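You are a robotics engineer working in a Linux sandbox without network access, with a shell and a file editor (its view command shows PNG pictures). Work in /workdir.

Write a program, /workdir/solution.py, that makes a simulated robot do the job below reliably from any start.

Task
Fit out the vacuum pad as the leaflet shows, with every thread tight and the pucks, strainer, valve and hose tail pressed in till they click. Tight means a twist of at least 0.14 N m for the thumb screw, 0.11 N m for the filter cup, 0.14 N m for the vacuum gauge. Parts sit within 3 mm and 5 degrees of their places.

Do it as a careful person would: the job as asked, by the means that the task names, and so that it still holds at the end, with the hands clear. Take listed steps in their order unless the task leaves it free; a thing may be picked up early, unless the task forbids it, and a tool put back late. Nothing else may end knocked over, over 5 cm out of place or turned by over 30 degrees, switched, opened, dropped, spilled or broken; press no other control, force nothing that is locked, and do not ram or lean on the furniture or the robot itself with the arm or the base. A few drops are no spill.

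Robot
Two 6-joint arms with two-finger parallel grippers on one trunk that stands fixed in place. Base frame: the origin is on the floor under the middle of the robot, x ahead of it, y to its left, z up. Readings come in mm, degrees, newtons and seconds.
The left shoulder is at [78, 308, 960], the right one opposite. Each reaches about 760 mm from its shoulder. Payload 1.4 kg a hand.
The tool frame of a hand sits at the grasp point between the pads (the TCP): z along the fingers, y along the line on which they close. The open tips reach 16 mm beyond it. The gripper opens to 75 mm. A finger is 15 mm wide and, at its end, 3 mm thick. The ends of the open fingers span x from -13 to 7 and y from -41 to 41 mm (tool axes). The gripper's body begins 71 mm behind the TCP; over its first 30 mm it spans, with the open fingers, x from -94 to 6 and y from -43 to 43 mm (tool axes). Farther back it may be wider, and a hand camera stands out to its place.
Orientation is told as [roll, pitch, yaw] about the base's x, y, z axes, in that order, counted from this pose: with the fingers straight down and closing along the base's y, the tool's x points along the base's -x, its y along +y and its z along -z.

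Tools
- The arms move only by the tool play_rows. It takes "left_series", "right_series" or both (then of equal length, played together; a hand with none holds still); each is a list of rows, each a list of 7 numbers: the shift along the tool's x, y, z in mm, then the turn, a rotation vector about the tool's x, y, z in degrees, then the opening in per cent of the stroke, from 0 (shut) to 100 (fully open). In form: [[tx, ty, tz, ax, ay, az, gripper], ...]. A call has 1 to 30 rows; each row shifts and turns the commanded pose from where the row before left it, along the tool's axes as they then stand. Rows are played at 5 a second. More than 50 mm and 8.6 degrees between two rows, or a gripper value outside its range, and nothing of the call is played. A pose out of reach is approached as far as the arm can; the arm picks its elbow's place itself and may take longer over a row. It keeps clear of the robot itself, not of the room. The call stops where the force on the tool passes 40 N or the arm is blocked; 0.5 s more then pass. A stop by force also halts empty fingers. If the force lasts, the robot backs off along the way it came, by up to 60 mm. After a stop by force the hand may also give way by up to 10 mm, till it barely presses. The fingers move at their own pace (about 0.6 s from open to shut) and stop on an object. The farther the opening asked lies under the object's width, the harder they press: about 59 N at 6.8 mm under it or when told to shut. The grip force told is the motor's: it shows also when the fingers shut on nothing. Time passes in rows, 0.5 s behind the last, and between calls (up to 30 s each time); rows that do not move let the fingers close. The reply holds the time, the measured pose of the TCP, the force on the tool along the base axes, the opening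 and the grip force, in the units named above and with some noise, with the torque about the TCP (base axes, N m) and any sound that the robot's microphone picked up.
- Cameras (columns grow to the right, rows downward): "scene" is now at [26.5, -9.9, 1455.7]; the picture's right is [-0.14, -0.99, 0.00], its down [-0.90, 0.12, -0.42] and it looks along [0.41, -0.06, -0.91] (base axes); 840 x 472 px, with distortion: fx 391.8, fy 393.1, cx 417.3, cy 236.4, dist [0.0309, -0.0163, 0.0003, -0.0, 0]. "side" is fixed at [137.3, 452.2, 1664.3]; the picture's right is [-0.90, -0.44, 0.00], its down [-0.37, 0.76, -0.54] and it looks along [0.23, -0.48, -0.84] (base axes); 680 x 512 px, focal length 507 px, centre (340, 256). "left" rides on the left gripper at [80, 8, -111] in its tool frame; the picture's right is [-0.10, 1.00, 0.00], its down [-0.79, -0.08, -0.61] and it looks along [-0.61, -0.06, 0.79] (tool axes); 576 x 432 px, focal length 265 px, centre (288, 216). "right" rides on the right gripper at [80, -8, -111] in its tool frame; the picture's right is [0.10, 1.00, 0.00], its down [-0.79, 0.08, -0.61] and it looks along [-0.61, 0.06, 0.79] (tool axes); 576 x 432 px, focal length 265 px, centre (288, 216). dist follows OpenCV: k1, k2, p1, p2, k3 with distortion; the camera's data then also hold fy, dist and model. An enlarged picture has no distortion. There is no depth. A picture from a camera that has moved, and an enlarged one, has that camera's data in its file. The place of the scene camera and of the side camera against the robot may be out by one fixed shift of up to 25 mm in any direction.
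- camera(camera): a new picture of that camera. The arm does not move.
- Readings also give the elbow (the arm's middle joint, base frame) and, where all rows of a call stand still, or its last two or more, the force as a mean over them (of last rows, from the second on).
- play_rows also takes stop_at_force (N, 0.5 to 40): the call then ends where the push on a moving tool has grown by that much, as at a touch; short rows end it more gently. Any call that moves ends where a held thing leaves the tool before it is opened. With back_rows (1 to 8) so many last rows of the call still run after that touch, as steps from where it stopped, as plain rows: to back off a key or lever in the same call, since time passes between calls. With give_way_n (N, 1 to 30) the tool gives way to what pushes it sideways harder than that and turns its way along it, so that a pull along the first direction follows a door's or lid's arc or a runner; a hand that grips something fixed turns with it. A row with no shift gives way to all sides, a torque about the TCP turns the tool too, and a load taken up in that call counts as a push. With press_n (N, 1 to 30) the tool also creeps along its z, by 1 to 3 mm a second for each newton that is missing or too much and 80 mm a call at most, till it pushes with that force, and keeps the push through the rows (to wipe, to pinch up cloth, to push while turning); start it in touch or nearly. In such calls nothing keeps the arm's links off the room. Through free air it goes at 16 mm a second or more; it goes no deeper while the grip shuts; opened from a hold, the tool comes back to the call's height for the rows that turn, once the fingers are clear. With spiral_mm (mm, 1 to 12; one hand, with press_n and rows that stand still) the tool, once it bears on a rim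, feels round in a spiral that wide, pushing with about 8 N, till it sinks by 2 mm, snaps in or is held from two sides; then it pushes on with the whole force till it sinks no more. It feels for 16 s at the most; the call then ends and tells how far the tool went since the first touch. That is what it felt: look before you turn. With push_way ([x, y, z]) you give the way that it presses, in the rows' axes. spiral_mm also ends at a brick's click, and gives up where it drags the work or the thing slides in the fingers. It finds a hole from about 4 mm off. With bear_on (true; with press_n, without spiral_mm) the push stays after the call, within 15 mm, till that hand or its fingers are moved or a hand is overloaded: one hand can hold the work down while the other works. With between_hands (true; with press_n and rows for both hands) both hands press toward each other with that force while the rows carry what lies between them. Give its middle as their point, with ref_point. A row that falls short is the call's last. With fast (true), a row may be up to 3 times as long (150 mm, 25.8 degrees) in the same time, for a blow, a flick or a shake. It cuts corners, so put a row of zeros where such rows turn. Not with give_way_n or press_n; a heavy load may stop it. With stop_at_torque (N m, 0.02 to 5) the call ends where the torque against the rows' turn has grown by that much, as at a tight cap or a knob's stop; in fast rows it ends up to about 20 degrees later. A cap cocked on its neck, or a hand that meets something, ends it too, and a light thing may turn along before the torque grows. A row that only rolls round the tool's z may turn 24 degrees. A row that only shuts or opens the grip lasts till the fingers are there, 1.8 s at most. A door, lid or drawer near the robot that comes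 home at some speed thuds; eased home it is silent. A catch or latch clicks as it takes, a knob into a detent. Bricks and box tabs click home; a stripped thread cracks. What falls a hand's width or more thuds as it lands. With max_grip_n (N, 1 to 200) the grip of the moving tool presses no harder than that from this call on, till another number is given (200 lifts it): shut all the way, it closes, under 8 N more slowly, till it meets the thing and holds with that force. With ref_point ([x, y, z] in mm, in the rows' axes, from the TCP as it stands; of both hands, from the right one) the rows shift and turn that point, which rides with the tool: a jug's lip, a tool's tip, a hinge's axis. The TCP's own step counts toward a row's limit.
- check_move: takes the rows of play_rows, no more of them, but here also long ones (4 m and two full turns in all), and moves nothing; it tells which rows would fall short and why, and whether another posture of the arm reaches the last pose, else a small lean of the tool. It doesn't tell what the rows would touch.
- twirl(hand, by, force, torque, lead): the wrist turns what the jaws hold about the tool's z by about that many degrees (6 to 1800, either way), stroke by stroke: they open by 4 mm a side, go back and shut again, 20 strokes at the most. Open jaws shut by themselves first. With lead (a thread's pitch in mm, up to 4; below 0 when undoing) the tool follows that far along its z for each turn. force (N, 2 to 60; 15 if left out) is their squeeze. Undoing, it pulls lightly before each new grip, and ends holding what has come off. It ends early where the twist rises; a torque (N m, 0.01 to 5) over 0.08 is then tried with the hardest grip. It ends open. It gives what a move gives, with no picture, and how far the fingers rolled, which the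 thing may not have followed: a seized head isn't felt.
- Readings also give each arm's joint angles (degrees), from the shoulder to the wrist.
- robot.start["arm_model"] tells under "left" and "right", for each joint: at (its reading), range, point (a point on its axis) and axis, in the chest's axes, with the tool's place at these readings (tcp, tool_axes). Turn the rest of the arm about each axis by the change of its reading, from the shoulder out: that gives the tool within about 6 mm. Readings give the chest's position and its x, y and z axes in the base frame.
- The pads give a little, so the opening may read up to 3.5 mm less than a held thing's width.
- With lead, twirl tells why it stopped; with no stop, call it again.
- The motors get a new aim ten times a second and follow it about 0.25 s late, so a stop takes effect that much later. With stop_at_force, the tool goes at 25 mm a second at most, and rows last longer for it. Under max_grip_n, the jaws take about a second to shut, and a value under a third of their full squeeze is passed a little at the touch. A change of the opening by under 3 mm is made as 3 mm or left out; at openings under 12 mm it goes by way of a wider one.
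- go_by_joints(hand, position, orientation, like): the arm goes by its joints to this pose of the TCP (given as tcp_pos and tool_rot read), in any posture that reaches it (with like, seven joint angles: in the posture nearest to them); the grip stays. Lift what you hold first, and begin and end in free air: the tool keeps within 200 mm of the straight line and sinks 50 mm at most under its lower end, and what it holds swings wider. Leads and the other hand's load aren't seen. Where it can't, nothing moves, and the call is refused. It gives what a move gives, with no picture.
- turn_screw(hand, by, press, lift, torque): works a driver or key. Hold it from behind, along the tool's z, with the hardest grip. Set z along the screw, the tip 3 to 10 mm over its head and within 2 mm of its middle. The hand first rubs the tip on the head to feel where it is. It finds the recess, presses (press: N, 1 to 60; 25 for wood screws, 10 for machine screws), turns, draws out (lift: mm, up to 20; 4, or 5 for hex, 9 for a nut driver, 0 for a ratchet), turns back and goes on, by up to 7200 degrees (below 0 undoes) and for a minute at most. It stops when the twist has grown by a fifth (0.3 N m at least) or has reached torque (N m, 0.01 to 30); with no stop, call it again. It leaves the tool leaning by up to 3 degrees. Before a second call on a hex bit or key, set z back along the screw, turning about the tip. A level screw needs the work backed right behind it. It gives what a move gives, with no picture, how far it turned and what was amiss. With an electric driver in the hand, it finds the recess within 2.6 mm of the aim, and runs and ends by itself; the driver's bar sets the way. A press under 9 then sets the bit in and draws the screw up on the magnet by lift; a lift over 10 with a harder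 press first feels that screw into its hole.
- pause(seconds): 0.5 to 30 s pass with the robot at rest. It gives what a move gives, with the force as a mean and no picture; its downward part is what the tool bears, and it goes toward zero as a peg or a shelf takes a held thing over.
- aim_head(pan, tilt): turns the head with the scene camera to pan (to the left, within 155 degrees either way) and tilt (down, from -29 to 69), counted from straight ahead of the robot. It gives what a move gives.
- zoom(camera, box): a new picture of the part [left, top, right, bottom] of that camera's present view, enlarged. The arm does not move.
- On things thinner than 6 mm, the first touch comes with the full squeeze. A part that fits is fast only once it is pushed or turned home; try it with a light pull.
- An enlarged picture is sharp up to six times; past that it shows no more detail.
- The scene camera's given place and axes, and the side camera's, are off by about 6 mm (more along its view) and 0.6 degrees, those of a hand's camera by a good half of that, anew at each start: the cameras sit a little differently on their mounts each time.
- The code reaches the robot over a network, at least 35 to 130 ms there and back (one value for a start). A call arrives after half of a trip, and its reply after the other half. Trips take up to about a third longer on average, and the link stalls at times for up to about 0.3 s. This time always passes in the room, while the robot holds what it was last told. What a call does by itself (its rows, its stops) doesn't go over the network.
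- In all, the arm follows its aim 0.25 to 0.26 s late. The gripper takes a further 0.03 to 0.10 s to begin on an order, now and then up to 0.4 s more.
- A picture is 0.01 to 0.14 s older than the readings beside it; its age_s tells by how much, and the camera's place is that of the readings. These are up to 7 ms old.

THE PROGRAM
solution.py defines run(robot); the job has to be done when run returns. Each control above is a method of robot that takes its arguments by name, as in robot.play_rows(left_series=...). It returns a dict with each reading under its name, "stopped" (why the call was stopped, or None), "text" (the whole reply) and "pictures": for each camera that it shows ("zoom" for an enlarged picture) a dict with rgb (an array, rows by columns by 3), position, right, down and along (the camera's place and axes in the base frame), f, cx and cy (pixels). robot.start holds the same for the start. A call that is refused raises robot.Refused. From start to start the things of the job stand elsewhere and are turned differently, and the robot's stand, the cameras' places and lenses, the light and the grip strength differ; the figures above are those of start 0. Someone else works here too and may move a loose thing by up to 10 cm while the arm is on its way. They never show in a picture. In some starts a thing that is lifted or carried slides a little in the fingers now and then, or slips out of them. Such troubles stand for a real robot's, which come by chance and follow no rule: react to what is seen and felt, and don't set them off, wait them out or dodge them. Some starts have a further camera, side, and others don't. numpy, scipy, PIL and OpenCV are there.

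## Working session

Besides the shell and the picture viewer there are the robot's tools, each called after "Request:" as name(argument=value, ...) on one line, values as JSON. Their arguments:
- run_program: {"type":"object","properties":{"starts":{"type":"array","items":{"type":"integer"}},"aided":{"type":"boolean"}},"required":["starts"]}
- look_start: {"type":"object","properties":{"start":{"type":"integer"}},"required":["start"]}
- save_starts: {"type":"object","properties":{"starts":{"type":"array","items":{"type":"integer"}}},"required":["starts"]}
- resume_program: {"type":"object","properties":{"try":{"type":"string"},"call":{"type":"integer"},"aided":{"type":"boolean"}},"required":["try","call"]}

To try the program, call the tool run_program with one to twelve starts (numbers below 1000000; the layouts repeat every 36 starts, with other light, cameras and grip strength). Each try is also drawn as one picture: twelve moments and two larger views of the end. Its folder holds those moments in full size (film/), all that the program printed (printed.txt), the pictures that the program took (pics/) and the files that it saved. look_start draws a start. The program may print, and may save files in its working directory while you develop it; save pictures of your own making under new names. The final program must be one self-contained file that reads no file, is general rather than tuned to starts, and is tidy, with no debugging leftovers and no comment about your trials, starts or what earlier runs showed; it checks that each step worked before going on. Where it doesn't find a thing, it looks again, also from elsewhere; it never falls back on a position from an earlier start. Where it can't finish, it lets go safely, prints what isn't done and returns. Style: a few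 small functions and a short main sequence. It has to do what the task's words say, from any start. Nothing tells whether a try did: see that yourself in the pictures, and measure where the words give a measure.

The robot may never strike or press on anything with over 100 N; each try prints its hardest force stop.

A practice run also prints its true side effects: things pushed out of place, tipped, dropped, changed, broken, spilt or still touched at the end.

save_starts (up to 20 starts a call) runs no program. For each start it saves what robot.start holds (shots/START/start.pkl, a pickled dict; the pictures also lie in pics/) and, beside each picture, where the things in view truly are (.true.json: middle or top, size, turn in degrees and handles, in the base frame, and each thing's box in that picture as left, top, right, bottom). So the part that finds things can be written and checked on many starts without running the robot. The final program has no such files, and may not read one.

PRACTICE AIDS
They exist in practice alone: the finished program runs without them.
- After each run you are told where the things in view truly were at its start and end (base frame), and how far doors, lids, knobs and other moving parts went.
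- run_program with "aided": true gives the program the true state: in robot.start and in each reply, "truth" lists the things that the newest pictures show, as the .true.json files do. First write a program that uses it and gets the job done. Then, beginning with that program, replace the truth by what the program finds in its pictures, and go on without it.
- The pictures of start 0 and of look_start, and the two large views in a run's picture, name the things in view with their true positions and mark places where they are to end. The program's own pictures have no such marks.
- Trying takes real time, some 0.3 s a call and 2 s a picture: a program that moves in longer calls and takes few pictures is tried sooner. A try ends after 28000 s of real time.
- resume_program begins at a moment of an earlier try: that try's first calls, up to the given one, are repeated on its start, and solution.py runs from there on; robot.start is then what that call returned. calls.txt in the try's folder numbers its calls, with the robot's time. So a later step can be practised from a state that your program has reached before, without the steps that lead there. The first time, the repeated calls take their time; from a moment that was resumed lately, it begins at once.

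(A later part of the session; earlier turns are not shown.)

```bash
cd /workdir; ls; wc -l src/*; ls runs | tail -12
```

```text
build.py
dev
lst.py
mont.py
pics
runs
sh.py
shots
solution.py
src
start0
   132 src/a_geometry.py
   259 src/b_shapes.py
   233 src/c_vision.py
   183 src/d_survey.py
   255 src/e_arm.py
   227 src/f_plan.py
   263 src/g_bench.py
   554 src/h_skills.py
   128 src/i_main.py
  2234 total
055_start21
055_start22
055_start7
056_start1
057_start24
057_start25
057_start26
057_start27
058_start24
058_start25
058_start28
058_start29
```

```bash
cd /workdir; cat src/i_main.py; cat dev/ex.py
```

```text
# ---------------------------------------------------------------- the job

def leaflet_steps():
    """The seats in the leaflet's order."""
    return [
        Seat("manifold", "pad", (0, -109, -17), 0, slide_in, rest_home),
        *(Seat("screw", "manifold", (x, -36, 6), 14, peck_in, screw_home) for x in (40, -40)),
        *(Seat("puck", "pad", (x, y, 0), 9, peck_in, click_home) for x, y in PUCK_HOLES),
        Seat("strainer", "pad", (0, 0, 0), 9, peck_in, click_home),
        *(Seat("long strip", "pad", (0, 60 * way, 1.5), 0, lay_in, bed_home, yaw=90 - 90 * way) for way in (1, -1)),
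        *(Seat("short strip", "pad", (75 * way, 0, 1.5), 0, lay_in, bed_home, yaw=-90 * way) for way in (1, -1)),
        Seat("fence", "pad", (114, 0, -17), 12, peck_in, press_home, yaw=90),
        Seat("cartridge", "manifold", (-28, 0, 30), 11, peck_in, press_home),
        Seat("cup", "manifold", (-28, 0, 24), 30, peck_in, screw_home),
        Seat("gauge", "manifold", (22, 0, 26.2), 8.8, peck_in, screw_home),
        Seat("hose tail", "manifold", (-67, 0, 24), 11, peck_in, click_home),
        Seat("valve", "manifold", (66.5, 0, 24), 11, peck_in, click_home),
    ]


def fit_part(bench, seat):
    """Bring a part onto its seat, unless it is there already, and make it fast."""
    clear_away(bench, [thing for thing in bench.loose if thing.kind != seat.kind and not free_run(bench, thing, -12)])
    for thing in list(bench.loose):
        off = gap(seat.pose(bench) @ symmetries(seat.kind), thing.T)
        if thing.kind == seat.kind and not (seat.thing or seat.redo) and (abs(off) < [3, 3, seat.ready, 6, 6, 9]).all(1).any():
            adopt(bench, seat, thing)
    if seat.thing is None:
        seat.redo = False
        hand = fetch(bench, seat)
        bench.link.clicked = False
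        seat.put(bench, hand, seat)
        adopt(bench, seat, let_go(hand))
        behold(bench, hand, seat)
    else:
        behold(bench, None, seat)
    seat.fasten(bench, seat)
    seat.thing.T = seat.thing.T if seat.kind == "manifold" else seat.pose(bench)
    seat.done, bench.link.clicked = True, False


def review(bench, seats):
    """Look again at the strips and the fence, which only lie in their seats, and feel for those that look doubtful."""
    for seat in seats:
        if seat.done and seat.kind in ("long strip", "short strip", "fence"):
            with contextlib.suppress(Misfit):
                askew = (abs(behold(bench, None, seat)) > [2.6, 2, 1.7, 2.5, 1.4, 1]).any()
                if askew or ("strip" in seat.kind and seat.thing.quality < 0.78):
                    seat.fasten(bench, seat)
                seat.thing.T = seat.pose(bench)


def fit_all(bench, seats):
    """Fit the parts in their order, and again those that don't stay in place; returns the trouble that ends it, if any."""
    for _ in range(4):
        for seat in seats:
            if not seat.done: note("=====", seats.index(seat), seat.kind, bench.link.reply["time"])  # DEBUG
            trouble = None if seat.done else persist(bench, fit_part, seat)
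            if trouble:
                return trouble
        note("===== review", bench.link.reply["time"])  # DEBUG
        trouble = persist(bench, review, seats, tries=3)
        if all(seat.done for seat in seats):
            return None
    return trouble or "parts keep coming out of their seats"


def stand_back(bench):
    """Lay down what a hand still holds and get the hands clear."""
    for hand in bench.hands:
        if hand.held and abs(hand.reading("grip_width") - hand.width) < 4:
            with contextlib.suppress(OutOfReach):
                lift(hand)
            set_down(bench, hand, bench.route(hand.held.kind, None, keep_out=200))
        elif not hand.parked:
            hand.width = min(hand.reading("grip_width"), 60)
            with contextlib.suppress(Trouble):
                let_go(hand)
    for hand in bench.hands:
        hand.park(bench.relief())


def persist(bench, action, *arguments, tries=10):
    """Do something, looking anew and trying again after trouble; returns the last trouble if it can't be done."""
    bench.misses = 0
    for hand in bench.hands:
        hand.setbacks = []
    for bench.failures in range(tries):
        try:
            if bench.upset:
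                stand_back(bench)
                bench.survey()
            bench.upset = False
            return action(bench, *arguments)
        except (Trouble, ValueError, IndexError) as trouble:
            bench.upset, last = bench.upset or not isinstance(trouble, Misfit), trouble
            print(f"Trying again, as {trouble}")
            for hand in bench.hands:
                hand.setbacks += [hand.pose()] * (not hand.parked and not isinstance(trouble, Misfit))
            note("TROUBLE", trouble, bench.link.reply["time"])  # DEBUG
            if not isinstance(trouble, Trouble): note(__import__("traceback").format_exc())  # DEBUG
    return last


def get_ready(robot):
    """Find the work, with the head turned further ways if need be, and tie both arms to it; None if that fails."""
    for pan, tilt in (0, 56), (0, 48), (20, 56), (-20, 56):
        bench = Bench(robot)
        try:
            bench.open(pan, tilt)
            for hand, board in zip(bench.hands, bench.boards):
                bench.calibrate(hand, board)
            return bench
        except Trouble as trouble:
            print(f"Looking again: {trouble}")


def run(robot):
    bench, seats = get_ready(robot), leaflet_steps()
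    if bench is None:
        return print("Not done: the work could not be made out, so nothing is fitted")
    persist(bench, clear_way)
    persist(bench, draw_near, tries=3)
    sealed = [seat.kind for seat in seats].index("fence")
    trouble = fit_all(bench, seats[:sealed]) or fit_all(bench, seats)
    if trouble:
        print(f"Not done, because {trouble}:", ", ".join(seat.kind for seat in seats if not seat.done))
    persist(bench, stand_back, tries=3)
import sys,time,os,traceback,copy; sys.path.insert(0,'/workdir/dev')
import lib
from lib import *
from dbg import *
np.set_printoptions(precision=1,suppress=True,linewidth=200)
def start_no(): return int(os.getcwd().split('start')[-1].split('_')[0])
NS=[0]
def slim(v):
    v=copy.copy(v); v.rgb=v.rgb.astype(np.float16); return v
def true_note(kind):
    t=TRUTH[0]
    if not t: return
    t=t['things'] if isinstance(t,dict) else t
    pad=[x for x in t if x['name']=='vacuum pad']
    if not pad: return
    P=pose(pad[0]['centre'])@turn(Z,pad[0]['yaw']+90)@pose([-14,48,19])
    for x in t:
        p=carry(inv(P),np.array(x['centre']))
        if all(w in x['name'] for w in kind.split()) and abs(p[0]-14)<125 and abs(p[1]+48)<140: note('   TRUE',kind,p,x['yaw']-pad[0]['yaw'],x['tilt'])
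def _shot(label,view,things,others=(),crop=None,thing=None,head=None):
    if label=='measure' and things[-1].kind!='puck': true_note(things[-1].kind)
    NS[0]+=1; os.makedirs('sh',exist_ok=True); name='sh/%03d_%s'%(NS[0],label.replace(' ','_')); note('   #%d'%NS[0],label)
    cv2.imwrite(name+'.jpg',overlay(view,things,others,crop=crop,up=1 if crop is None else 400)[...,::-1])
    if label!='survey': pickle.dump(dict(view=slim(view),things=[(t.kind,t.T) for t in things],others=[(t.kind,t.T,[k for k in FINGERS if FINGERS[k] is t.shape]) for t in others],thing=thing and (thing.kind,thing.T)),open(name+'.pkl','wb'))
def load_shot(f):
    d=pickle.load(open(f,'rb')); v=d['view']; v.rgb=v.rgb.astype(np.float32)
    return v,[Thing(*t) for t in d['things']],[Thing(k,T,FINGERS[w[0]] if w else None) for k,T,w in d['others']],d['thing'] and Thing(*d['thing'])
def safe(f):
    def run(robot):
        LOG[0]=open('log.txt','w'); SHOT[0]=_shot; t0=time.process_time()
        try: f(Log(robot,False))
        except Exception as e:
            m=('ERR',repr(e),[(x.lineno,x.name) for x in traceback.extract_tb(e.__traceback__)[1:]]); print(*m); note(*m)
        print('cpu',round(time.process_time()-t0))
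    return run
def dump(b,path):
    R=b.link.robot; b.link.robot=None; vs=b.view,b.overview; b.view,b.overview=map(slim,vs)
    pickle.dump(b,open(path,'wb')); b.link.robot=R; b.view,b.overview=vs
    if R: note('checkpoint',path,'call',R.n)
def undump(path,robot=None):
    b=pickle.load(open(path,'rb'))
    for v in b.view,b.overview: v.rgb=v.rgb.astype(np.float32)
    for t in b.things(): t.shape=SHAPES[t.kind]
    b.__dict__.setdefault('doubted',[]); b.failures=b.misses=0; b.bounds=b.centre+[[40-TABLE_EDGE,-520,-99],[300,520,99]]
    for t in b.things(): t.__dict__.setdefault('threaded',False)
    b.link.robot=robot
    if robot and 'left_tcp_pos' in robot.start: b.link.reply=robot.start
    return b
def begin(robot):
    b=get_ready(robot); shot('survey',b.view,b.things(b.leaflet)); return b
def prepare(b):
    note('===== clear'); r=persist(b,clear_way); note('===== draw'); print('prep',r,persist(b,draw_near,tries=3),round(b.link.reply['time']),end='; ')
def jobs(b,which=None,tries=6,stop=False):
    if not hasattr(b,'seats'): b.seats=leaflet_steps()
    for k,seat in enumerate(b.seats):
        if which is not None and k not in which: continue
        t=b.link.reply['time']; note('=====',k,seat.kind,t); r=persist(b,fit_part,seat,tries=tries); print(k,seat.kind[:5],'FAIL %s'%r if r else 'ok',b.failures or '',round(b.link.reply['time']-t),end='; ')
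        if r and (stop or k==0): return
def grab(b,kind,key=lambda t:t.middle()[0]):
    t=b.link.reply['time']; note('===== grab',kind,t)
    r=persist(b,lambda b: clear_away(b,[max((x for x in b.loose if x.kind==kind),key=key)]),tries=6); print('grab',kind,r or 'ok',b.failures,round(b.link.reply['time']-t),end='; ')
def whole(b,seats=None):
    b.seats=seats=seats or leaflet_steps()
    r=fit_all(b,seats[:12]) or fit_all(b,seats)
    print('RESULT',r,[s.kind for s in seats if not s.done],round(b.link.reply['time']),end='; ')
    persist(b,stand_back,tries=3)
def watch(log,names=('peck_in','let_go','poke','lift')):
    """after the calls made by these functions, look whether strips or pad have jumped"""
    last=[None]; inner=log.r
    class W:
        start=inner.start; Refused=inner.Refused
        def __getattr__(s,n):
            def f(**k):
                r=getattr(inner,n)(**k)
                st=[(x.name,x.lineno) for x in traceback.extract_stack() if x.filename.endswith('lib.py')]
                if log.on and (n=='go_by_joints' or n=='play_rows' and any(a in names for a,_ in st)):
                    t=inner.camera(camera='scene')['truth']; t=t['things'] if isinstance(t,dict) else t
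                    now=np.array([[*x['centre'],x['tilt']] for x in t if 'strip' in x['name'] or x['name']=='vacuum pad'],float)
                    if last[0] is not None and now.shape==last[0].shape and abs(now-last[0]).max()>1.5:
                        note('JOLT',r['time'],st[-6:-2],(now-last[0]).astype(int).tolist(),r['right_ft_force'])
                    last[0]=now
                return r
            return f
    log.r=W(); log.on=False

def strips_truth(b,label):
    t=b.link.robot.camera(camera='scene')['truth']; t=t['things'] if isinstance(t,dict) else t
    pad=[x for x in t if x['name']=='vacuum pad'][0]; P=pose(pad['centre'])@turn(Z,pad['yaw']+90)@pose([-14,48,19])
    out=[(carry(inv(P),np.array(x['centre'])).round(0).tolist(),x['tilt']) for x in t if 'strip' in x['name']]
    note('TRUTH',label,out); print(label,[o[0][2] for o in out],end='; ')
def nudge(b,seat,way,dist):
    place=seat.pose(b); hand,tools=fingertip(b,carry(place,np.array([[20,-11*way,3.5],[20,(dist-9)*way,3.5]])),b.relief(seat.thing),10)
    b.use(hand); hand.travel(pose(35*Z)@tools[0],b.relief(),0); hand.settle(tools[0]); hand.line(tools[1],2,rest=2); note('nudged',hand.reading('ft_force')); hand.line(pose(40*Z)@hand.pose(),5); hand.grip(50)
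def spill(b,seat,where):
    thing=seat.thing; b.fitted.remove(thing); b.loose.append(thing)
    try:
        hand=take(b,thing,b.route(seat.kind,seat.goal(b),thing))
        hand.line(b.pad.T@where@inv(b.pad.T)@hover(hand.source,45),10); hand.line(b.pad.T@where@inv(b.pad.T)@hover(hand.source,17),10); let_go(hand)
    finally:
        if thing in b.loose: b.loose.remove(thing)
        b.fitted.append(thing); thing.T=seat.pose(b)
def sabotage(b,label,f,*a):
    note('===== sabotage',label); t=b.link.reply['time']
    try: f(b,*a)
    except Trouble as e: print('sab failed',e,end='; '); note('sab failed',e); b.upset=True
    persist(b,stand_back,tries=2); strips_truth(b,label); r=fit_all(b,b.seats); persist(b,stand_back,tries=2); strips_truth(b,'-> %s %d'%(r,b.link.reply['time']-t))
def wedge(b,seat,roll):
    thing=seat.thing; b.fitted.remove(thing); b.loose.append(thing)
    try:
        hand=take(b,thing,b.route(seat.kind,seat.goal(b),thing))
        place=seat.pose(b); spin=min(HALF_TURNS,key=lambda S:norm(gap(place@S,thing.T)[3:]))
        at=lambda z: place@pose([0,-0.5*np.sign(roll),z])@turn(X,roll)@spin@inv(hand.hold)
        hand.line(at(25),10,4); hand.settle(at(8)); hand.line(at(3),1.5,push=-3*Z,rest=2); let_go(hand)
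    finally:
        if thing in b.loose: b.loose.remove(thing)
        b.fitted.append(thing); thing.T=seat.pose(b)
def sab(b,seats,label,f,*a):
    note('===== sabotage',label); t=b.link.reply['time']
    try: f(b,*a)
    except Trouble as e: print('sab failed',e,end='; '); note('sab failed',e); b.upset=True
    persist(b,stand_back,tries=2); r=fit_all(b,seats); print(label,'->',r,round(b.link.reply['time']-t))
```

```bash
cd /workdir; cat src/h_skills.py
```

```text
# ---------------------------------------------------------------- taking and laying down

SQUEEZE = {"cup": 24, "cartridge": 30}  # newtons; all else takes the full grip
LEEWAY = 3  # by how much a grip may have turned out deeper than planned


def one_grip(hand):
    """The grip that a hand has on its part."""
    return Grips(inv(hand.hold)[None], np.array([hand.width]), np.zeros(1))


def shove(bench, thing, push):
    """Slide a part over the table with the shut fingers, in stretches so short that nothing heavy gives way."""
    hand, heading = push.hand, unit(push.shift)
    note("shove", thing.kind, hand.name, push.cost, push.shift, "tilt", angle_between(push.tool[:3, 2], -Z))  # DEBUG
    bench.use(hand)
    hand.travel(pose(HOVER * Z) @ push.tool, bench.relief(), 0)
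    hand.line(pose(14 * Z) @ push.tool)
    hand.settle(push.tool, 2.5)
    for distance in np.arange(7, norm(push.shift) + 8, 10):
        hand.line(pose(distance * heading) @ push.tool, 3, push=0.5 * WEIGHTS.get(thing.kind, 0) * heading, rest=0)
        gone = (hand.pose() - push.tool)[:3, 3] @ heading
        note("  gone", distance, (hand.pose() - push.tool)[:3, 3], hand.reading("ft_force"))  # DEBUG
        if gone < distance - 18:
            break
    thing.T = pose(max(gone - 7, 0) * heading) @ thing.T
    hand.line(pose(-4 * heading) @ hand.pose(), 4, rest=0)
    hand.line(pose(HOVER * Z) @ hand.pose(), 10)


def plan_grasp(bench, thing, route):
    """A grasp on a part; one that lies too awkwardly for that is shoved elsewhere instead."""
    grasp = route.grasp(thing, bench.relief(thing), bench.random)
    if grasp and grasp.effort + 5 * bench.misses < 15:
        return grasp
    push = route.push(thing, bench.relief(), bench.bounds, bench.random)
    note("awkward", grasp and grasp.effort, push and push.cost, route.prospects(thing, np.zeros((1, 3))))  # DEBUG
    if push and not (grasp and push.cost > grasp.effort + 5 * bench.misses):
        shove(bench, thing, push)
        bench.misses = 0
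        raise Trouble(f"the {thing.kind} had to be shoved")
    if not grasp:
        raise Trouble(f"there is no way to take the {thing.kind}")
    return grasp


def take(bench, thing, route):
    """Pick up a loose part in a way that suits its route; returns the hand."""
    grasp = route.grasp(thing, bench.relief(thing), bench.random)
    bench.inspect(grasp.hand if grasp else bench.nearest_hand(thing.middle()), thing)
    for _ in range(4):
        grasp = plan_grasp(bench, thing, route)
        hand, before = grasp.hand, squared(thing)
        note("take", thing.kind, hand.name, grasp.cost, grasp.effort, "tilt", angle_between(grasp.tool[:3, 2], -Z), grasp.width, grasp.opening)  # DEBUG
        bench.use(hand)
        hand.travel(hover(grasp.tool), bench.relief(), min(grasp.opening, 75))
        view = hand.look(thing.middle(), thing.shape.radius + 15)
        poses = thing.T @ turn(X, [0, 16, -16] if norm(gap(thing.T, before)) > 10 else [0])
        seen = locate(view, thing.kind, poses, 10, bench.around(hand, thing), (3, 3, 0.8, 1.5, 1.5, 3), 1)
        shot("hover", view, [seen], others=hand.fingers())  # DEBUG
        bench.confirm(thing, seen)
        tool = squared(thing) @ inv(before) @ grasp.tool
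        if norm(gap(grasp.tool, tool) / [1, 1, 1, 4, 4, 4]) < 5:
            break
    hand.line(hover(tool, 14))
    hand.settle(tool)
    missed = gap(tool, hand.pose())
    width = hand.grip(0, SQUEEZE.get(thing.kind, 200)) if norm(missed[:3]) < 4 else 0
    note(" grip", width, missed)  # DEBUG
    if not -4 < width - grasp.width < 2:
        hand.grip(min(grasp.opening, 75))
        hand.line(hover(tool))
        bench.misses += 1
        bench.doubted += [Thing(thing.kind, thing.T)] * (bench.misses > 1)
        raise Trouble(f"the fingers missed the {thing.kind}")
    hand.held, hand.width, hand.source = thing, grasp.width, hand.pose()
    hand.hold = inv(tool @ step(missed * [1, 0, 1, 0, 1, 0])) @ squared(thing)
    lift(hand)
    if "strip" in thing.kind:
        tell_side(hand, (width + hand.reading("grip_width")) / 2)
    bench.sight_held(hand, hand.look(thing.middle(), thing.shape.radius + 10))
    return hand


def lift(hand):
    """Raise the held part, or leave it where it is if a thread holds it there."""
    here = hand.pose()
    hand.line(hover(here, 14), 7)
    note(" lifted", (hand.pose() - here)[2, 3], hand.reading("ft_force"))  # DEBUG
    if hand.held.threaded and (hand.pose() - here)[2, 3] < 4:
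        hand.line(here, 7)
        raise Trouble(f"the {let_go(hand).kind} is stuck")
    with contextlib.suppress(OutOfReach):
        hand.line(hover(here), 12)


def tell_side(hand, width):
    """A strip is a millimetre higher than wide, so the fingers' width tells which of its faces they hold."""
    note(" strip width", width, hand.width)  # DEBUG
    if abs(hand.hold[1, 1]) < 0.95 and abs(hand.hold[1, 2]) < 0.95:
        return
    hand.width = 13 if width > 11.15 else 12
    if (hand.width == 13) != (abs(hand.hold[1, 2]) > 0.7):
        hand.hold = hand.hold @ turn(X, 90)
        hand.held.T = hand.pose() @ hand.hold


def let_go(hand):
    """Open the fingers a little and draw back."""
    here, thing = hand.pose(), hand.held
    hand.follow([here], rest=0)
    hand.held = None
    hand.grip(hand.width + 8)
    with contextlib.suppress(OutOfReach):
        hand.line(hover(here, 12), 8, rest=0)
        hand.line(hover(here))
    return thing


def set_down(bench, hand, route):
    """Lay the held part on the spot from which its route goes on best."""
    costs, stop = route.by_stop(hand, one_grip(hand))
    tool, rest = stop(0) if np.isfinite(costs[0]) else (pose(2 * Z) @ hand.source, hand.source @ hand.hold)
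    note("set down", costs[0], tool[:3, 3], "tilt", angle_between(tool[:3, 2], -Z), angle_between((tool @ hand.hold)[:3, 2], Z))  # DEBUG
    hand.travel(hover(tool), route.relief)
    hand.line(hover(tool, 8))
    hand.settle(tool)
    held, resting = (carry(T, hand.held.shape.corners)[:, 2].min() for T in (tool @ hand.hold, rest))
    hand.line(pose((resting - held) * Z) @ tool, 1.5)
    let_go(hand).T = rest


def fetch(bench, seat):
    """Get a part into a hand such that the hand can bring it to the seat; returns the hand."""
    kind = seat.kind
    for _ in range(5):
        doubts = sum(thing.kind == kind for thing in bench.doubted[-3:])
        if (doubts == 3 and bench.failures % 2) or not any(thing.kind == kind for thing in bench.loose):
            bench.scout(kind)
        things = [thing for thing in bench.loose if thing.kind == kind]
        things = [thing for thing in things if norm(thing.middle() - seat.pose(bench)[:3, 3]) < 25 + thing.shape.radius / 2] or things
        if len(things) > 1:
            route = bench.route(kind, seat.goal(bench))
            grasps = [route.grasp(thing, bench.relief(thing), bench.random) for thing in things]
            things = [things[np.argmin([grasp.cost if grasp else np.inf for grasp in grasps])]]
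        route = bench.route(kind, seat.goal(bench), things[0])
        hand = take(bench, things[0], route)
        straight = bench.route(kind, seat.goal(bench, LEEWAY)).straight(hand, one_grip(hand))[0][0]
        if straight < RESTAGE + 10 or straight < route.by_stop(hand, one_grip(hand))[0][0] + 3:
            return hand
        set_down(bench, hand, route)
    raise Trouble(f"no fitting grip on the {kind}")


# ---------------------------------------------------------------- fitting parts

class Seat:
    """Where a part belongs on its host, the height at which it meets its opening, and how it is put and made fast."""

    def __init__(self, kind, host, place, entry, put, fasten, yaw=0):
        self.kind, self.host, self.T = kind, host, pose(place) @ turn(Z, yaw)
        self.entry, self.put, self.fasten = entry, put, fasten
        self.ready = {"screw": 8, "cup": 10, "fence": 20}.get(kind, entry - 1.5 if entry else 5)  # the most that it stands up once put
        self.thing, self.done, self.redo = None, False, False

    def pose(self, bench):
        return bench.host(self.host).T @ self.T

    def goal(self, bench, leeway=0):
        """The pose as far down as the fingers have to bring the part."""
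        return self.pose(bench) @ pose(Z * (leeway + 2))


def take_aim(bench, hand, seat):
    bench.sight_work(hand, seat.host, seat.pose(bench)[:3, 3], max(80, SHAPES[seat.kind].radius + 20))


def arrive(bench, hand, seat, start):
    """Carry the held part to a start pose (in the seat's frame) and take aim there.

    Returns a function that gives the tool pose for any such pose, and one that tells the part's present one."""
    def tool_at(T):
        return seat.pose(bench) @ T @ spin @ inv(hand.hold)

    for _ in range(3):
        goal, hold = seat.goal(bench, LEEWAY), hand.hold
        costs, tool = bench.route(seat.kind, goal).straight(hand, one_grip(hand))
        if np.isinf(costs[0]):
            raise Trouble(f"the {seat.kind} lies badly in the fingers")
        spin = inv(goal) @ tool(0) @ hand.hold
        note("arrive", seat.kind, costs[0], "tilt", angle_between(tool(0)[:3, 2], -Z))  # DEBUG
        hand.travel(pose(22 * Z) @ tool_at(start), bench.relief())
        hand.line(tool_at(start))
        take_aim(bench, hand, seat)
        if norm(gap(hold, hand.hold)[3:]) < 8:
            break
    return tool_at, lambda: gap(seat.pose(bench), hand.pose() @ hand.hold @ inv(spin))


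def peck_in(bench, hand, seat):
    """Dip the part onto its opening, each time a little elsewhere, until it sinks in."""
    def dip(aim, *heights):
        hand.follow(tool_at(pose(np.outer(seat.entry + np.array(heights), Z)) @ aim))
        return offset()[:3] - seat.entry * Z

    landings = [-1.1, -1.1]
    for n in range(24):
        if n % 8 == 0:
            tool_at, offset = arrive(bench, hand, seat, pose((seat.entry + 12) * Z))
            centre = dip(np.eye(4), 13, 13, 10, 7, 4) * [-0.6, -0.6, 0]
            note("  dry", offset())  # DEBUG
        if n % 4 == 0:
            take_aim(bench, hand, seat)
        skew = np.sin(2.1 * n) * min(1, n / 6) * (seat.kind == "fence")
        aim = pose(centre + carry(turn(Z, 137.5 * n), (0.55 + n // 8 * 0.25) * np.sqrt(n % 8) * X)) @ turn(Z, skew)
        rim = sorted(landings)[-2]
        landings.append(dip(aim, 10, 10, 7, 4, 1, -2, -5)[2])
        note("  peck", aim[:2, 3] - centre[:2], offset()[:3] - seat.entry * Z, hand.reading("ft_force")[2])  # DEBUG
        if landings[-1] < rim - 1.6 and dip(aim, -7, -9)[2] < rim - 3.4:
            break
    else:
        raise Trouble(f"the {seat.kind} does not find its hole")
    note("  sank", offset(), hand.reading("ft_force")[2])  # DEBUG
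    hand.line(pose(-min(offset()[2] - 5, 25) * Z * (seat.kind == "cup")) @ hand.pose(), 3)
    stir(hand, (0, 2, 4, 5, 2, 0) if seat.fasten is screw_home else (0,))
    for aside in 2.5 * SPINS[np.arange(8) * 9 % 24, :3, 0]:
        if offset()[2] > seat.ready - 1.7 and seat.fasten is screw_home:
            dip(pose(aside) @ aim, *(offset()[2] - seat.entry + np.array([2.5, 2.5, 0, -3])))
            note("   jog", offset())  # DEBUG
    note("  down", offset(), hand.reading("ft_force")[2])  # DEBUG


def stir(hand, radii):
    """Circle with the held part under a light push, so that it drops as deep as it will."""
    centre = hand.pose()
    for radius in radii:
        centre[2, 3] = hand.pose()[2, 3] - 1
        hand.follow(pose(radius * SPINS[::3 if radius else 12, :3, 0]) @ centre, -2.5 * Z, rest=0)
        note("   stir", hand.pose()[:3, 3] - centre[:3, 3], hand.reading("ft_force")[2])  # DEBUG


def slide_in(bench, hand, seat):
    """Set the manifold on the pad's board and slide its nipple into the plate."""
    tool_at, offset = arrive(bench, hand, seat, pose([0, -18, 14]))
    inward = seat.pose(bench)[:3, 1]
    for n in range(10):
        aside = 0.7 * (n // 2) * (-1) ** (n // 2)
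        hand.settle(tool_at(pose([aside, -15, 1])))
        hand.line(tool_at(pose([aside, -15, 0])), push=-1.5 * Z)
        hand.line(tool_at(pose([aside, 0, 0])), 2, push=1.5 * inward - 1.5 * Z, rest=2)
        note("  slide", offset())  # DEBUG
        if offset()[1] > -8:
            hand.line(tool_at(pose(Y)), 2, push=4.5 * inward - 1.5 * Z, rest=3)
            note("  slide", offset())  # DEBUG
            return
    raise Trouble("the manifold's nipple does not find its hole")


def lay_in(bench, hand, seat):
    """Dip a corner of the strip into the groove, slide it against an end and a side, and lay it flat."""
    tool_at, offset = arrive(bench, hand, seat, pose(20 * Z))
    axes, place = seat.pose(bench)[:3, :3], seat.pose(bench)[:3, 3]
    short, slope = (4, 3) if seat.kind == "long strip" else (5.5, 9)

    def stance(ways, x, y, z, roll=0, pitch=0):
        corner = SHAPES[seat.kind].corners.max(0) * ways * [1, 1, -1]
        return tool_at(pose([x, y, z] * ways) @ about(corner, turn(Y, ways[0] * pitch) @ turn(X, -ways[1] * roll)))

    def freedom(ways):
        tool, points = stance(ways, -short, -3, 1.5, 16, slope), hand_skin(hand.width)
        return min(hand.reach(tool)[1], 5, 1.5 * bench.relief().room(tool[None], points[points[:, 2] < -5])[0])

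    def ease_to(push, *where):
        hand.line(stance(ways, *where), 1.5, 2, push=axes @ (push * ways * [1, 1, -1]), rest=2)
        note("  lay", where, np.append(offset()[:3] * ways, offset()[3:]), hand.reading("ft_force"))  # DEBUG
        return offset()[:3] * ways

    ways = np.where(np.array([(tool_at(np.eye(4))[:3, 3] - place) @ axes[:, 0], (arm_base(hand.side) - place) @ axes[:, 1], 1]) < 0, -1, 1)
    for attempt in range(4):
        ways = max(ways, ways * [1, -1, 1], key=freedom)
        note("  ways", ways, freedom(ways), freedom(ways * [1, -1, 1]))  # DEBUG
        hand.settle(stance(ways, 0, 0, 19))
        take_aim(bench, hand, seat)
        hand.line(stance(ways, -short, -3, 19, 16, slope), 6, rest=0)
        hand.settle(stance(ways, -short, -3, 7, 16, slope))
        if ease_to((0, 0, 1), -short, -3, 1.5, 16, slope)[2] < 12 + 0.7 * slope and ease_to((2, 0, 1), 0.5, -3, 1.5, 16, slope)[0] < 5:
            ease_to((1.5, 0, 2), 0.5, -3, 1.5, 16)
            ease_to((0.5, 1.5, 2), 0.5, 0.5, 0.5, 16)
            ease_to((0, 1.5, 2.5), 0.5, 0.5, 0)
            for x, y in (-1, 0), (0, -1), (1, 0), (0, 1):
                ease_to((1.5 * x, 1.5 * y, 3), x, y, 0)
            if ease_to((0, 0, 4), 0, 0, 0)[2] < 2 + 0.5 * attempt:
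                return
        hand.line(pose(18 * Z) @ hand.pose(), 5)
        ways[0] *= -1
    raise Trouble(f"the {seat.kind} does not go into the groove")


def adopt(bench, seat, thing):
    """Count a loose part as standing on the seat."""
    bench.loose.remove(thing)
    bench.fitted.append(thing)
    seat.thing = thing


def unseat(bench, seat, reason):
    """Count the part on a seat as loose again, to be put anew."""
    bench.fitted.remove(seat.thing)
    bench.loose.append(seat.thing)
    seat.thing, seat.done, seat.redo = None, False, True
    raise Misfit(f"the {seat.kind} {reason}")


# how a rolled strip jams in the groove
WEDGED = pose([[0, -1.4, 1.7], [0, 1.4, 1.7], [0, -1.3, 3], [0, 1.3, 3], [0, 0, 2.3]]) @ turn(X, [21, -21, 33, -33, 45])


def seen_on_seat(view, kind, place, others):
    """A part as a view shows it on its seat, in which it may stand too high or askew."""
    if kind in ROUND:
        return locate(view, kind, place @ pose(np.outer(np.arange(0, 13, 2), Z)), 0.5, others, (0.4, 0.4, 4, 1.5, 1.5, 1))
    seen = locate(view, kind, place @ pose(np.outer([0, 5, 10] if kind == "fence" else [0], Z)), 3, others, (2, 1.5), 1)
    rolled = locate(view, kind, place @ WEDGED, 3, others, (2, 1.5), 2) if "strip" in kind else seen
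    return rolled if rolled.quality > seen.quality + 0.05 else seen


def behold(bench, hand, seat):
    """Look whether the part stands on its seat, first from where the hand is, if any; returns how far it is off (mm, degrees)."""
    thing, kind = seat.thing, seat.kind
    for again in False, True:
        if again or not hand or angle_between(carry(hand.pose(), hand.mount[:3, 3]) - thing.middle(), Z) > 50:
            hand = hand or bench.nearest_hand(thing.middle())
            bench.visit(hand, thing.middle(), thing.shape.radius)
        view = bench.sight_work(hand, seat.host, thing.middle(), max(70, thing.shape.radius + 20))
        seen = seen_on_seat(view, kind, seat.pose(bench), bench.around(hand, thing))
        off = gap(seat.pose(bench), seen.T)
        note("measure", kind, seen.quality, off)  # DEBUG
        shot("measure", view, [seen], others=bench.around(hand, thing), crop=(thing.middle(), thing.shape.radius + 20))  # DEBUG
        if seen.quality > (0.6 if "strip" in kind else 0.44) and norm(off[:2]) < 4.5 and off[2] < seat.ready:
            thing.T, thing.quality = seen.T, seen.quality
            return off if abs(off[3]) < 15 else unseat(bench, seat, "is wedged")
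    bench.upset = kind not in ROUND
    unseat(bench, seat, "is not on its seat")


def fingertip(bench, points, relief, slant=30):
    """The best hand and tool poses to have the shut fingertips at these points, in one attitude; or None."""
    leans = turn(np.array(list(itertools.product(range(-slant, slant + 1, 10), repeat=2))) @ [X, Y])
    attitude = (leans[:, None] @ SPINS).reshape(-1, 4, 4) @ pose(axes=DOWN)
    tips = carry(attitude, np.array([[6, 3, 16], [6, -3, 16], [-6, 3, 16], [-6, -3, 16]]))
    weights = np.exp(-tips[..., 2:] + tips[..., 2:].min(1, keepdims=True))
    lowest = (tips * weights).sum(1) / weights.sum(1) * [1, 1, 0] + tips[..., 2:].min(1) * Z
    tools = pose(np.array(points)[:, None] - lowest) @ attitude
    costs = np.array([sum(tool_costs(hand, pose(2 * Z) @ row, [0], relief) for row in tools) for hand in bench.hands])
    costs += 6 * np.array([[hand.parked] for hand in bench.hands]) + bench.random.uniform(0, 0.5, costs.shape)
    which, best = np.unravel_index(costs.argmin(), costs.shape)
    if not np.isfinite(costs.min()):
        raise Trouble("no way to get the fingertips there")
    return bench.hands[which], tools[:, best]


def poke(bench, seat, spots, force):
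    """Press on spots (in the seat's frame), up to the force or to a click; returns by how much each lies higher."""
    place, before = seat.pose(bench), bench.pad.T
    relief = Relief(bench.things(seat.thing) + [Thing(seat.kind, place)], bench.table)
    hand, tools = fingertip(bench, carry(place, np.array(spots)), relief)
    bench.use(hand)
    hand.travel(pose(35 * Z) @ tools[0], bench.relief(), 0)
    take_aim(bench, hand, seat)
    rise, rises = np.clip(gap(seat.pose(bench), seat.thing.T)[2], 0, 12), []

    def press(push):
        hand.follow([pose((hand.pose() - tool)[2, 3] * Z) @ tool], -push * Z, rest=2)
        note("  poke", push, hand.reading("ft_force"), hand.pose()[:3, 3] - tool[:3, 3])  # DEBUG

    for tool in bench.pad.T @ inv(before) @ tools:
        hand.line(pose((rise + 22) * Z) @ tool, rest=0)
        hand.settle(pose((rise + 6) * Z) @ tool)
        hand.line(pose((rise - 3) * Z) @ tool, 1.5)
        for push in np.linspace(0, force, int(force / 4) + 1)[1:]:
            if not bench.link.clicked:
                press(push)
        press(4)
        rises.append((hand.pose() - tool)[2, 3])
        hand.line(pose((rise + 22) * Z) @ tool, rest=0)
    hand.line(pose(35 * Z) @ tool)
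    hand.grip(50)
    note("stands", seat.kind, np.array(rises))  # DEBUG
    return np.array(rises)


def top_spots(seat):
    """Where to press on a part: its middle, or both ends of a long one."""
    length, _, top = seat.thing.shape.corners.max(0)
    return [(0, 0, top)] if seat.kind in ROUND else [(length - 15, 0, top), (15 - length, 0, top)]


def rest_home(bench, seat):
    off = gap(seat.pose(bench), seat.thing.T)
    if norm(off[:3]) > 2.6 or norm(off[3:]) > 3:
        unseat(bench, seat, "does not lie right")


def click_home(bench, seat):
    for _ in range(3):
        if not bench.link.clicked:
            poke(bench, seat, top_spots(seat), 33)
    if not bench.link.clicked:
        unseat(bench, seat, "does not click home")


def press_home(bench, seat):
    for _ in range(2):
        if abs(poke(bench, seat, top_spots(seat), 20)).max() < 3.2:
            return
    unseat(bench, seat, "does not go down")


def bed_home(bench, seat):
    """Press on both ends of a strip, and tell their heights against the plate beside it."""
    for _ in range(2):
        first, plate, last = poke(bench, seat, np.insert(top_spots(seat), 1, (0, -20, -1.5), 0), 8)
        if max(first, last) - plate < 2.6:
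            return
    unseat(bench, seat, "does not go down")


SLIP_GRIP = {"screw": 45, "gauge": 24, "cup": 24}  # newtons, at which the fingers slip before the thread suffers
TIGHT = 0.24  # N m, as read with the wrist's friction in it


def turning_range(bench, seat):
    """The hand that can turn a seated part the farthest in one stroke, and its tool poses for that stroke.

    Where an upright hand does not reach well, it leans."""
    width, best = ROUND[seat.kind][0][1], (-np.inf, None, None)
    relief, top = bench.relief(seat.thing), seat.thing.shape.corners[:, 2].max()
    for hand, lean in itertools.product(bench.hands, (0, 15, 28)):
        tools = seat.pose(bench) @ turn(Z, np.arange(0, -720, -10)) @ pose((top - 4) * Z) @ turn(Y, -lean) @ pose(11 * Z, DOWN)
        margin = hand.reach(tools)[1]
        fine = (margin > 3) & (hand.reach(hover(tools, 30))[1] > 1) & (relief.room(tools, hand_skin(width, width + 8)) > 1)
        for first in range(36):
            count = np.argmin(np.append(fine[first:first + 21], False))
            score = min(count, 6 + count / 2) + margin[first:first + count + 1].min().clip(0, 20) / 15 - 2 * hand.parked - lean / 3
            if count > 3 and score > best[0]:
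                best = score, hand, tools[first:first + count]
    if best[1] is None:
        raise Trouble(f"there is no room to turn the {seat.kind}")
    return best[1:]


def stroke(hand, tools, push):
    """Turn through the tool poses bit by bit, until the part resists or the slipping fingers stray off it.

    Returns the index of the last pose, and the sign of tightness that showed: 0 for none, 1 for a clear one."""
    stride = 90 // hand.width
    for first in range(0, len(tools) - 1, stride):
        last = min(first + stride, len(tools) - 1)
        hand.follow(tools[last:first:-2][::-1], push, rest=0, fast=True)
        resisted, strayed = hand.reading("ft_torque")[2] > TIGHT, norm((hand.pose() - tools[last])[:2, 3]) > 6
        if resisted or strayed:
            return last, 1 if resisted else 0.5
    return last, 0


def twist(bench, seat, way, most):
    """Turn the part in (way 1) or out (way -1) by up to so many degrees; returns how far, whether it got tight, and the hand."""
    hand, tools = turning_range(bench, seat)
    hand.width, before = ROUND[seat.kind][0][1], bench.pad.T
    bench.use(hand)
    hand.travel(hover(tools[::way][0], 30), bench.relief(), hand.width + 9)
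    rise = behold(bench, hand, seat)[2]
    tools = pose(rise / 2 * Z) @ bench.pad.T @ inv(before) @ tools[::way]
    hand.settle(tools[0])
    reached = tightness = turned = 0
    note("strokes", hand.name, len(tools), way, "tilt", angle_between(tools[0][:3, 2], -Z))  # DEBUG
    while turned < most and tightness < 3:
        hand.play([hand.aim], [hand.width + 9])
        hand.follow(np.vstack([tools[reached::-2], tools[:1]]), fast=True)
        hand.grip(0, SLIP_GRIP[seat.kind] * (1 if way > 0 else 1.4))
        seat.thing.threaded = True
        reached, sign = stroke(hand, tools, -2.5 * Z * (way > 0))
        turned, tightness = turned + 10 * reached, tightness + sign if sign and way > 0 else 0
        note("  stroke", bench.link.reply["time"], reached, hand.reading("grip_width"), gap(tools[reached], hand.pose()), hand.reading("ft_torque")[2], tightness)  # DEBUG
    let_go(hand)
    return turned, tightness >= 3, hand


def screw_home(bench, seat):
    """Turn the part in till it is tight, and out again if it got tight before it was down."""
    turned, tight, hand = twist(bench, seat, 1, 3200)
    if not tight:
        unseat(bench, seat, "does not get tight")
    if behold(bench, hand, seat)[2] > 2.2 and turned < 800:
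        twist(bench, seat, -1, turned + 200)
        raise Trouble(f"the {seat.kind} got tight before it was down")


def free_run(bench, thing, margin):
    """How far the pad may be drawn toward the robot before it comes within a margin (mm) of a loose part."""
    runs = np.arange(0, 200, 5)
    points = carry(inv(bench.pad.T), carry(thing.T, thing.shape.skin) + runs[:, None, None] * X) - bench.pad.shape.middle
    met = (abs(points) < np.ptp(bench.pad.shape.corners, axis=0) / 2 + margin)[..., :2].all(-1).any(-1)
    return runs[met].min(initial=999)


def wanted_pull(bench):
    """How far the pad is to come toward the robot for the arms to reach its plate and screws; the table's edge sets a limit."""
    pull = max(bench.pad.T[0, 3] - 360, carry(bench.pad.T, bench.pad.shape.holes[-2:])[:, 0].max() - 410)
    pull = min(pull, carry(bench.pad.T, bench.pad.shape.corners)[:, 0].min() - bench.bounds[0, 0] + 85)
    return pull if pull > 20 else 0


def clear_away(bench, things):
    for thing in things:
        route = bench.route(thing.kind, None, thing, keep_out=200)
        set_down(bench, take(bench, thing, route), route)


def clear_way(bench):
    """Move the parts that lie before the pad, or in the gaps beside it, to free spots."""
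    pull, near = wanted_pull(bench), [thing for thing in bench.loose if thing.middle()[0] < bench.pad.middle()[0] + 20]
    clear_away(bench, [thing for thing in near if pull and free_run(bench, thing, 8) < pull + 10])


def draw_near(bench):
    """Pull the pad by its rim toward the robot."""
    pull = min(wanted_pull(bench), *(free_run(bench, thing, -4) - 10 for thing in bench.loose))
    if pull < 20:
        return
    rims = bench.pad.T @ pose([[-85.5, -25, 0], [85.5, -25, 0], [7, -70.7, 0], [7, 70.7, 0]]) @ turn(Z, [90, 90, 0, 0])
    tools = rims[rims[:, 0, 3].argmin()] @ HALF_TURNS[:2, None] @ turn(Y, np.arange(-20, 21, 10)) @ pose(12.5 * Z, DOWN)
    tools, relief = tools.reshape(-1, 4, 4), bench.relief()
    costs = np.array([tool_costs(hand, pose(8 * Z) @ tools, [17], relief) for hand in bench.hands])
    which, best = np.unravel_index(costs.argmin(), costs.shape)
    hand, grip = bench.hands[which], inv(bench.pad.T) @ tools[best]
    bench.use(hand)
    hand.travel(hover(tools[best], 25), relief, 17)
    bench.sight_work(hand, "pad", tools[best][:3, 3], 100)
    hand.settle(hover(bench.pad.T @ grip, 7))
    hand.line(bench.pad.T @ grip, 2, push=-2 * Z)
    width, here = hand.grip(0, 30), hand.pose()
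    if width > 4:
        hand.line(pose(-pull * X) @ here, 6, push=-10 * X)
    note("drag", pull, width, hand.pose()[:3, 3] - here[:3, 3])  # DEBUG
    bench.move_work(pose((hand.pose()[:3, 3] - here[:3, 3]) * [1, 1, 0]))
    hand.width = 9
    let_go(hand)
    bench.survey()
    if wanted_pull(bench) > 30:
        raise Trouble("the pad did not come near enough")
```

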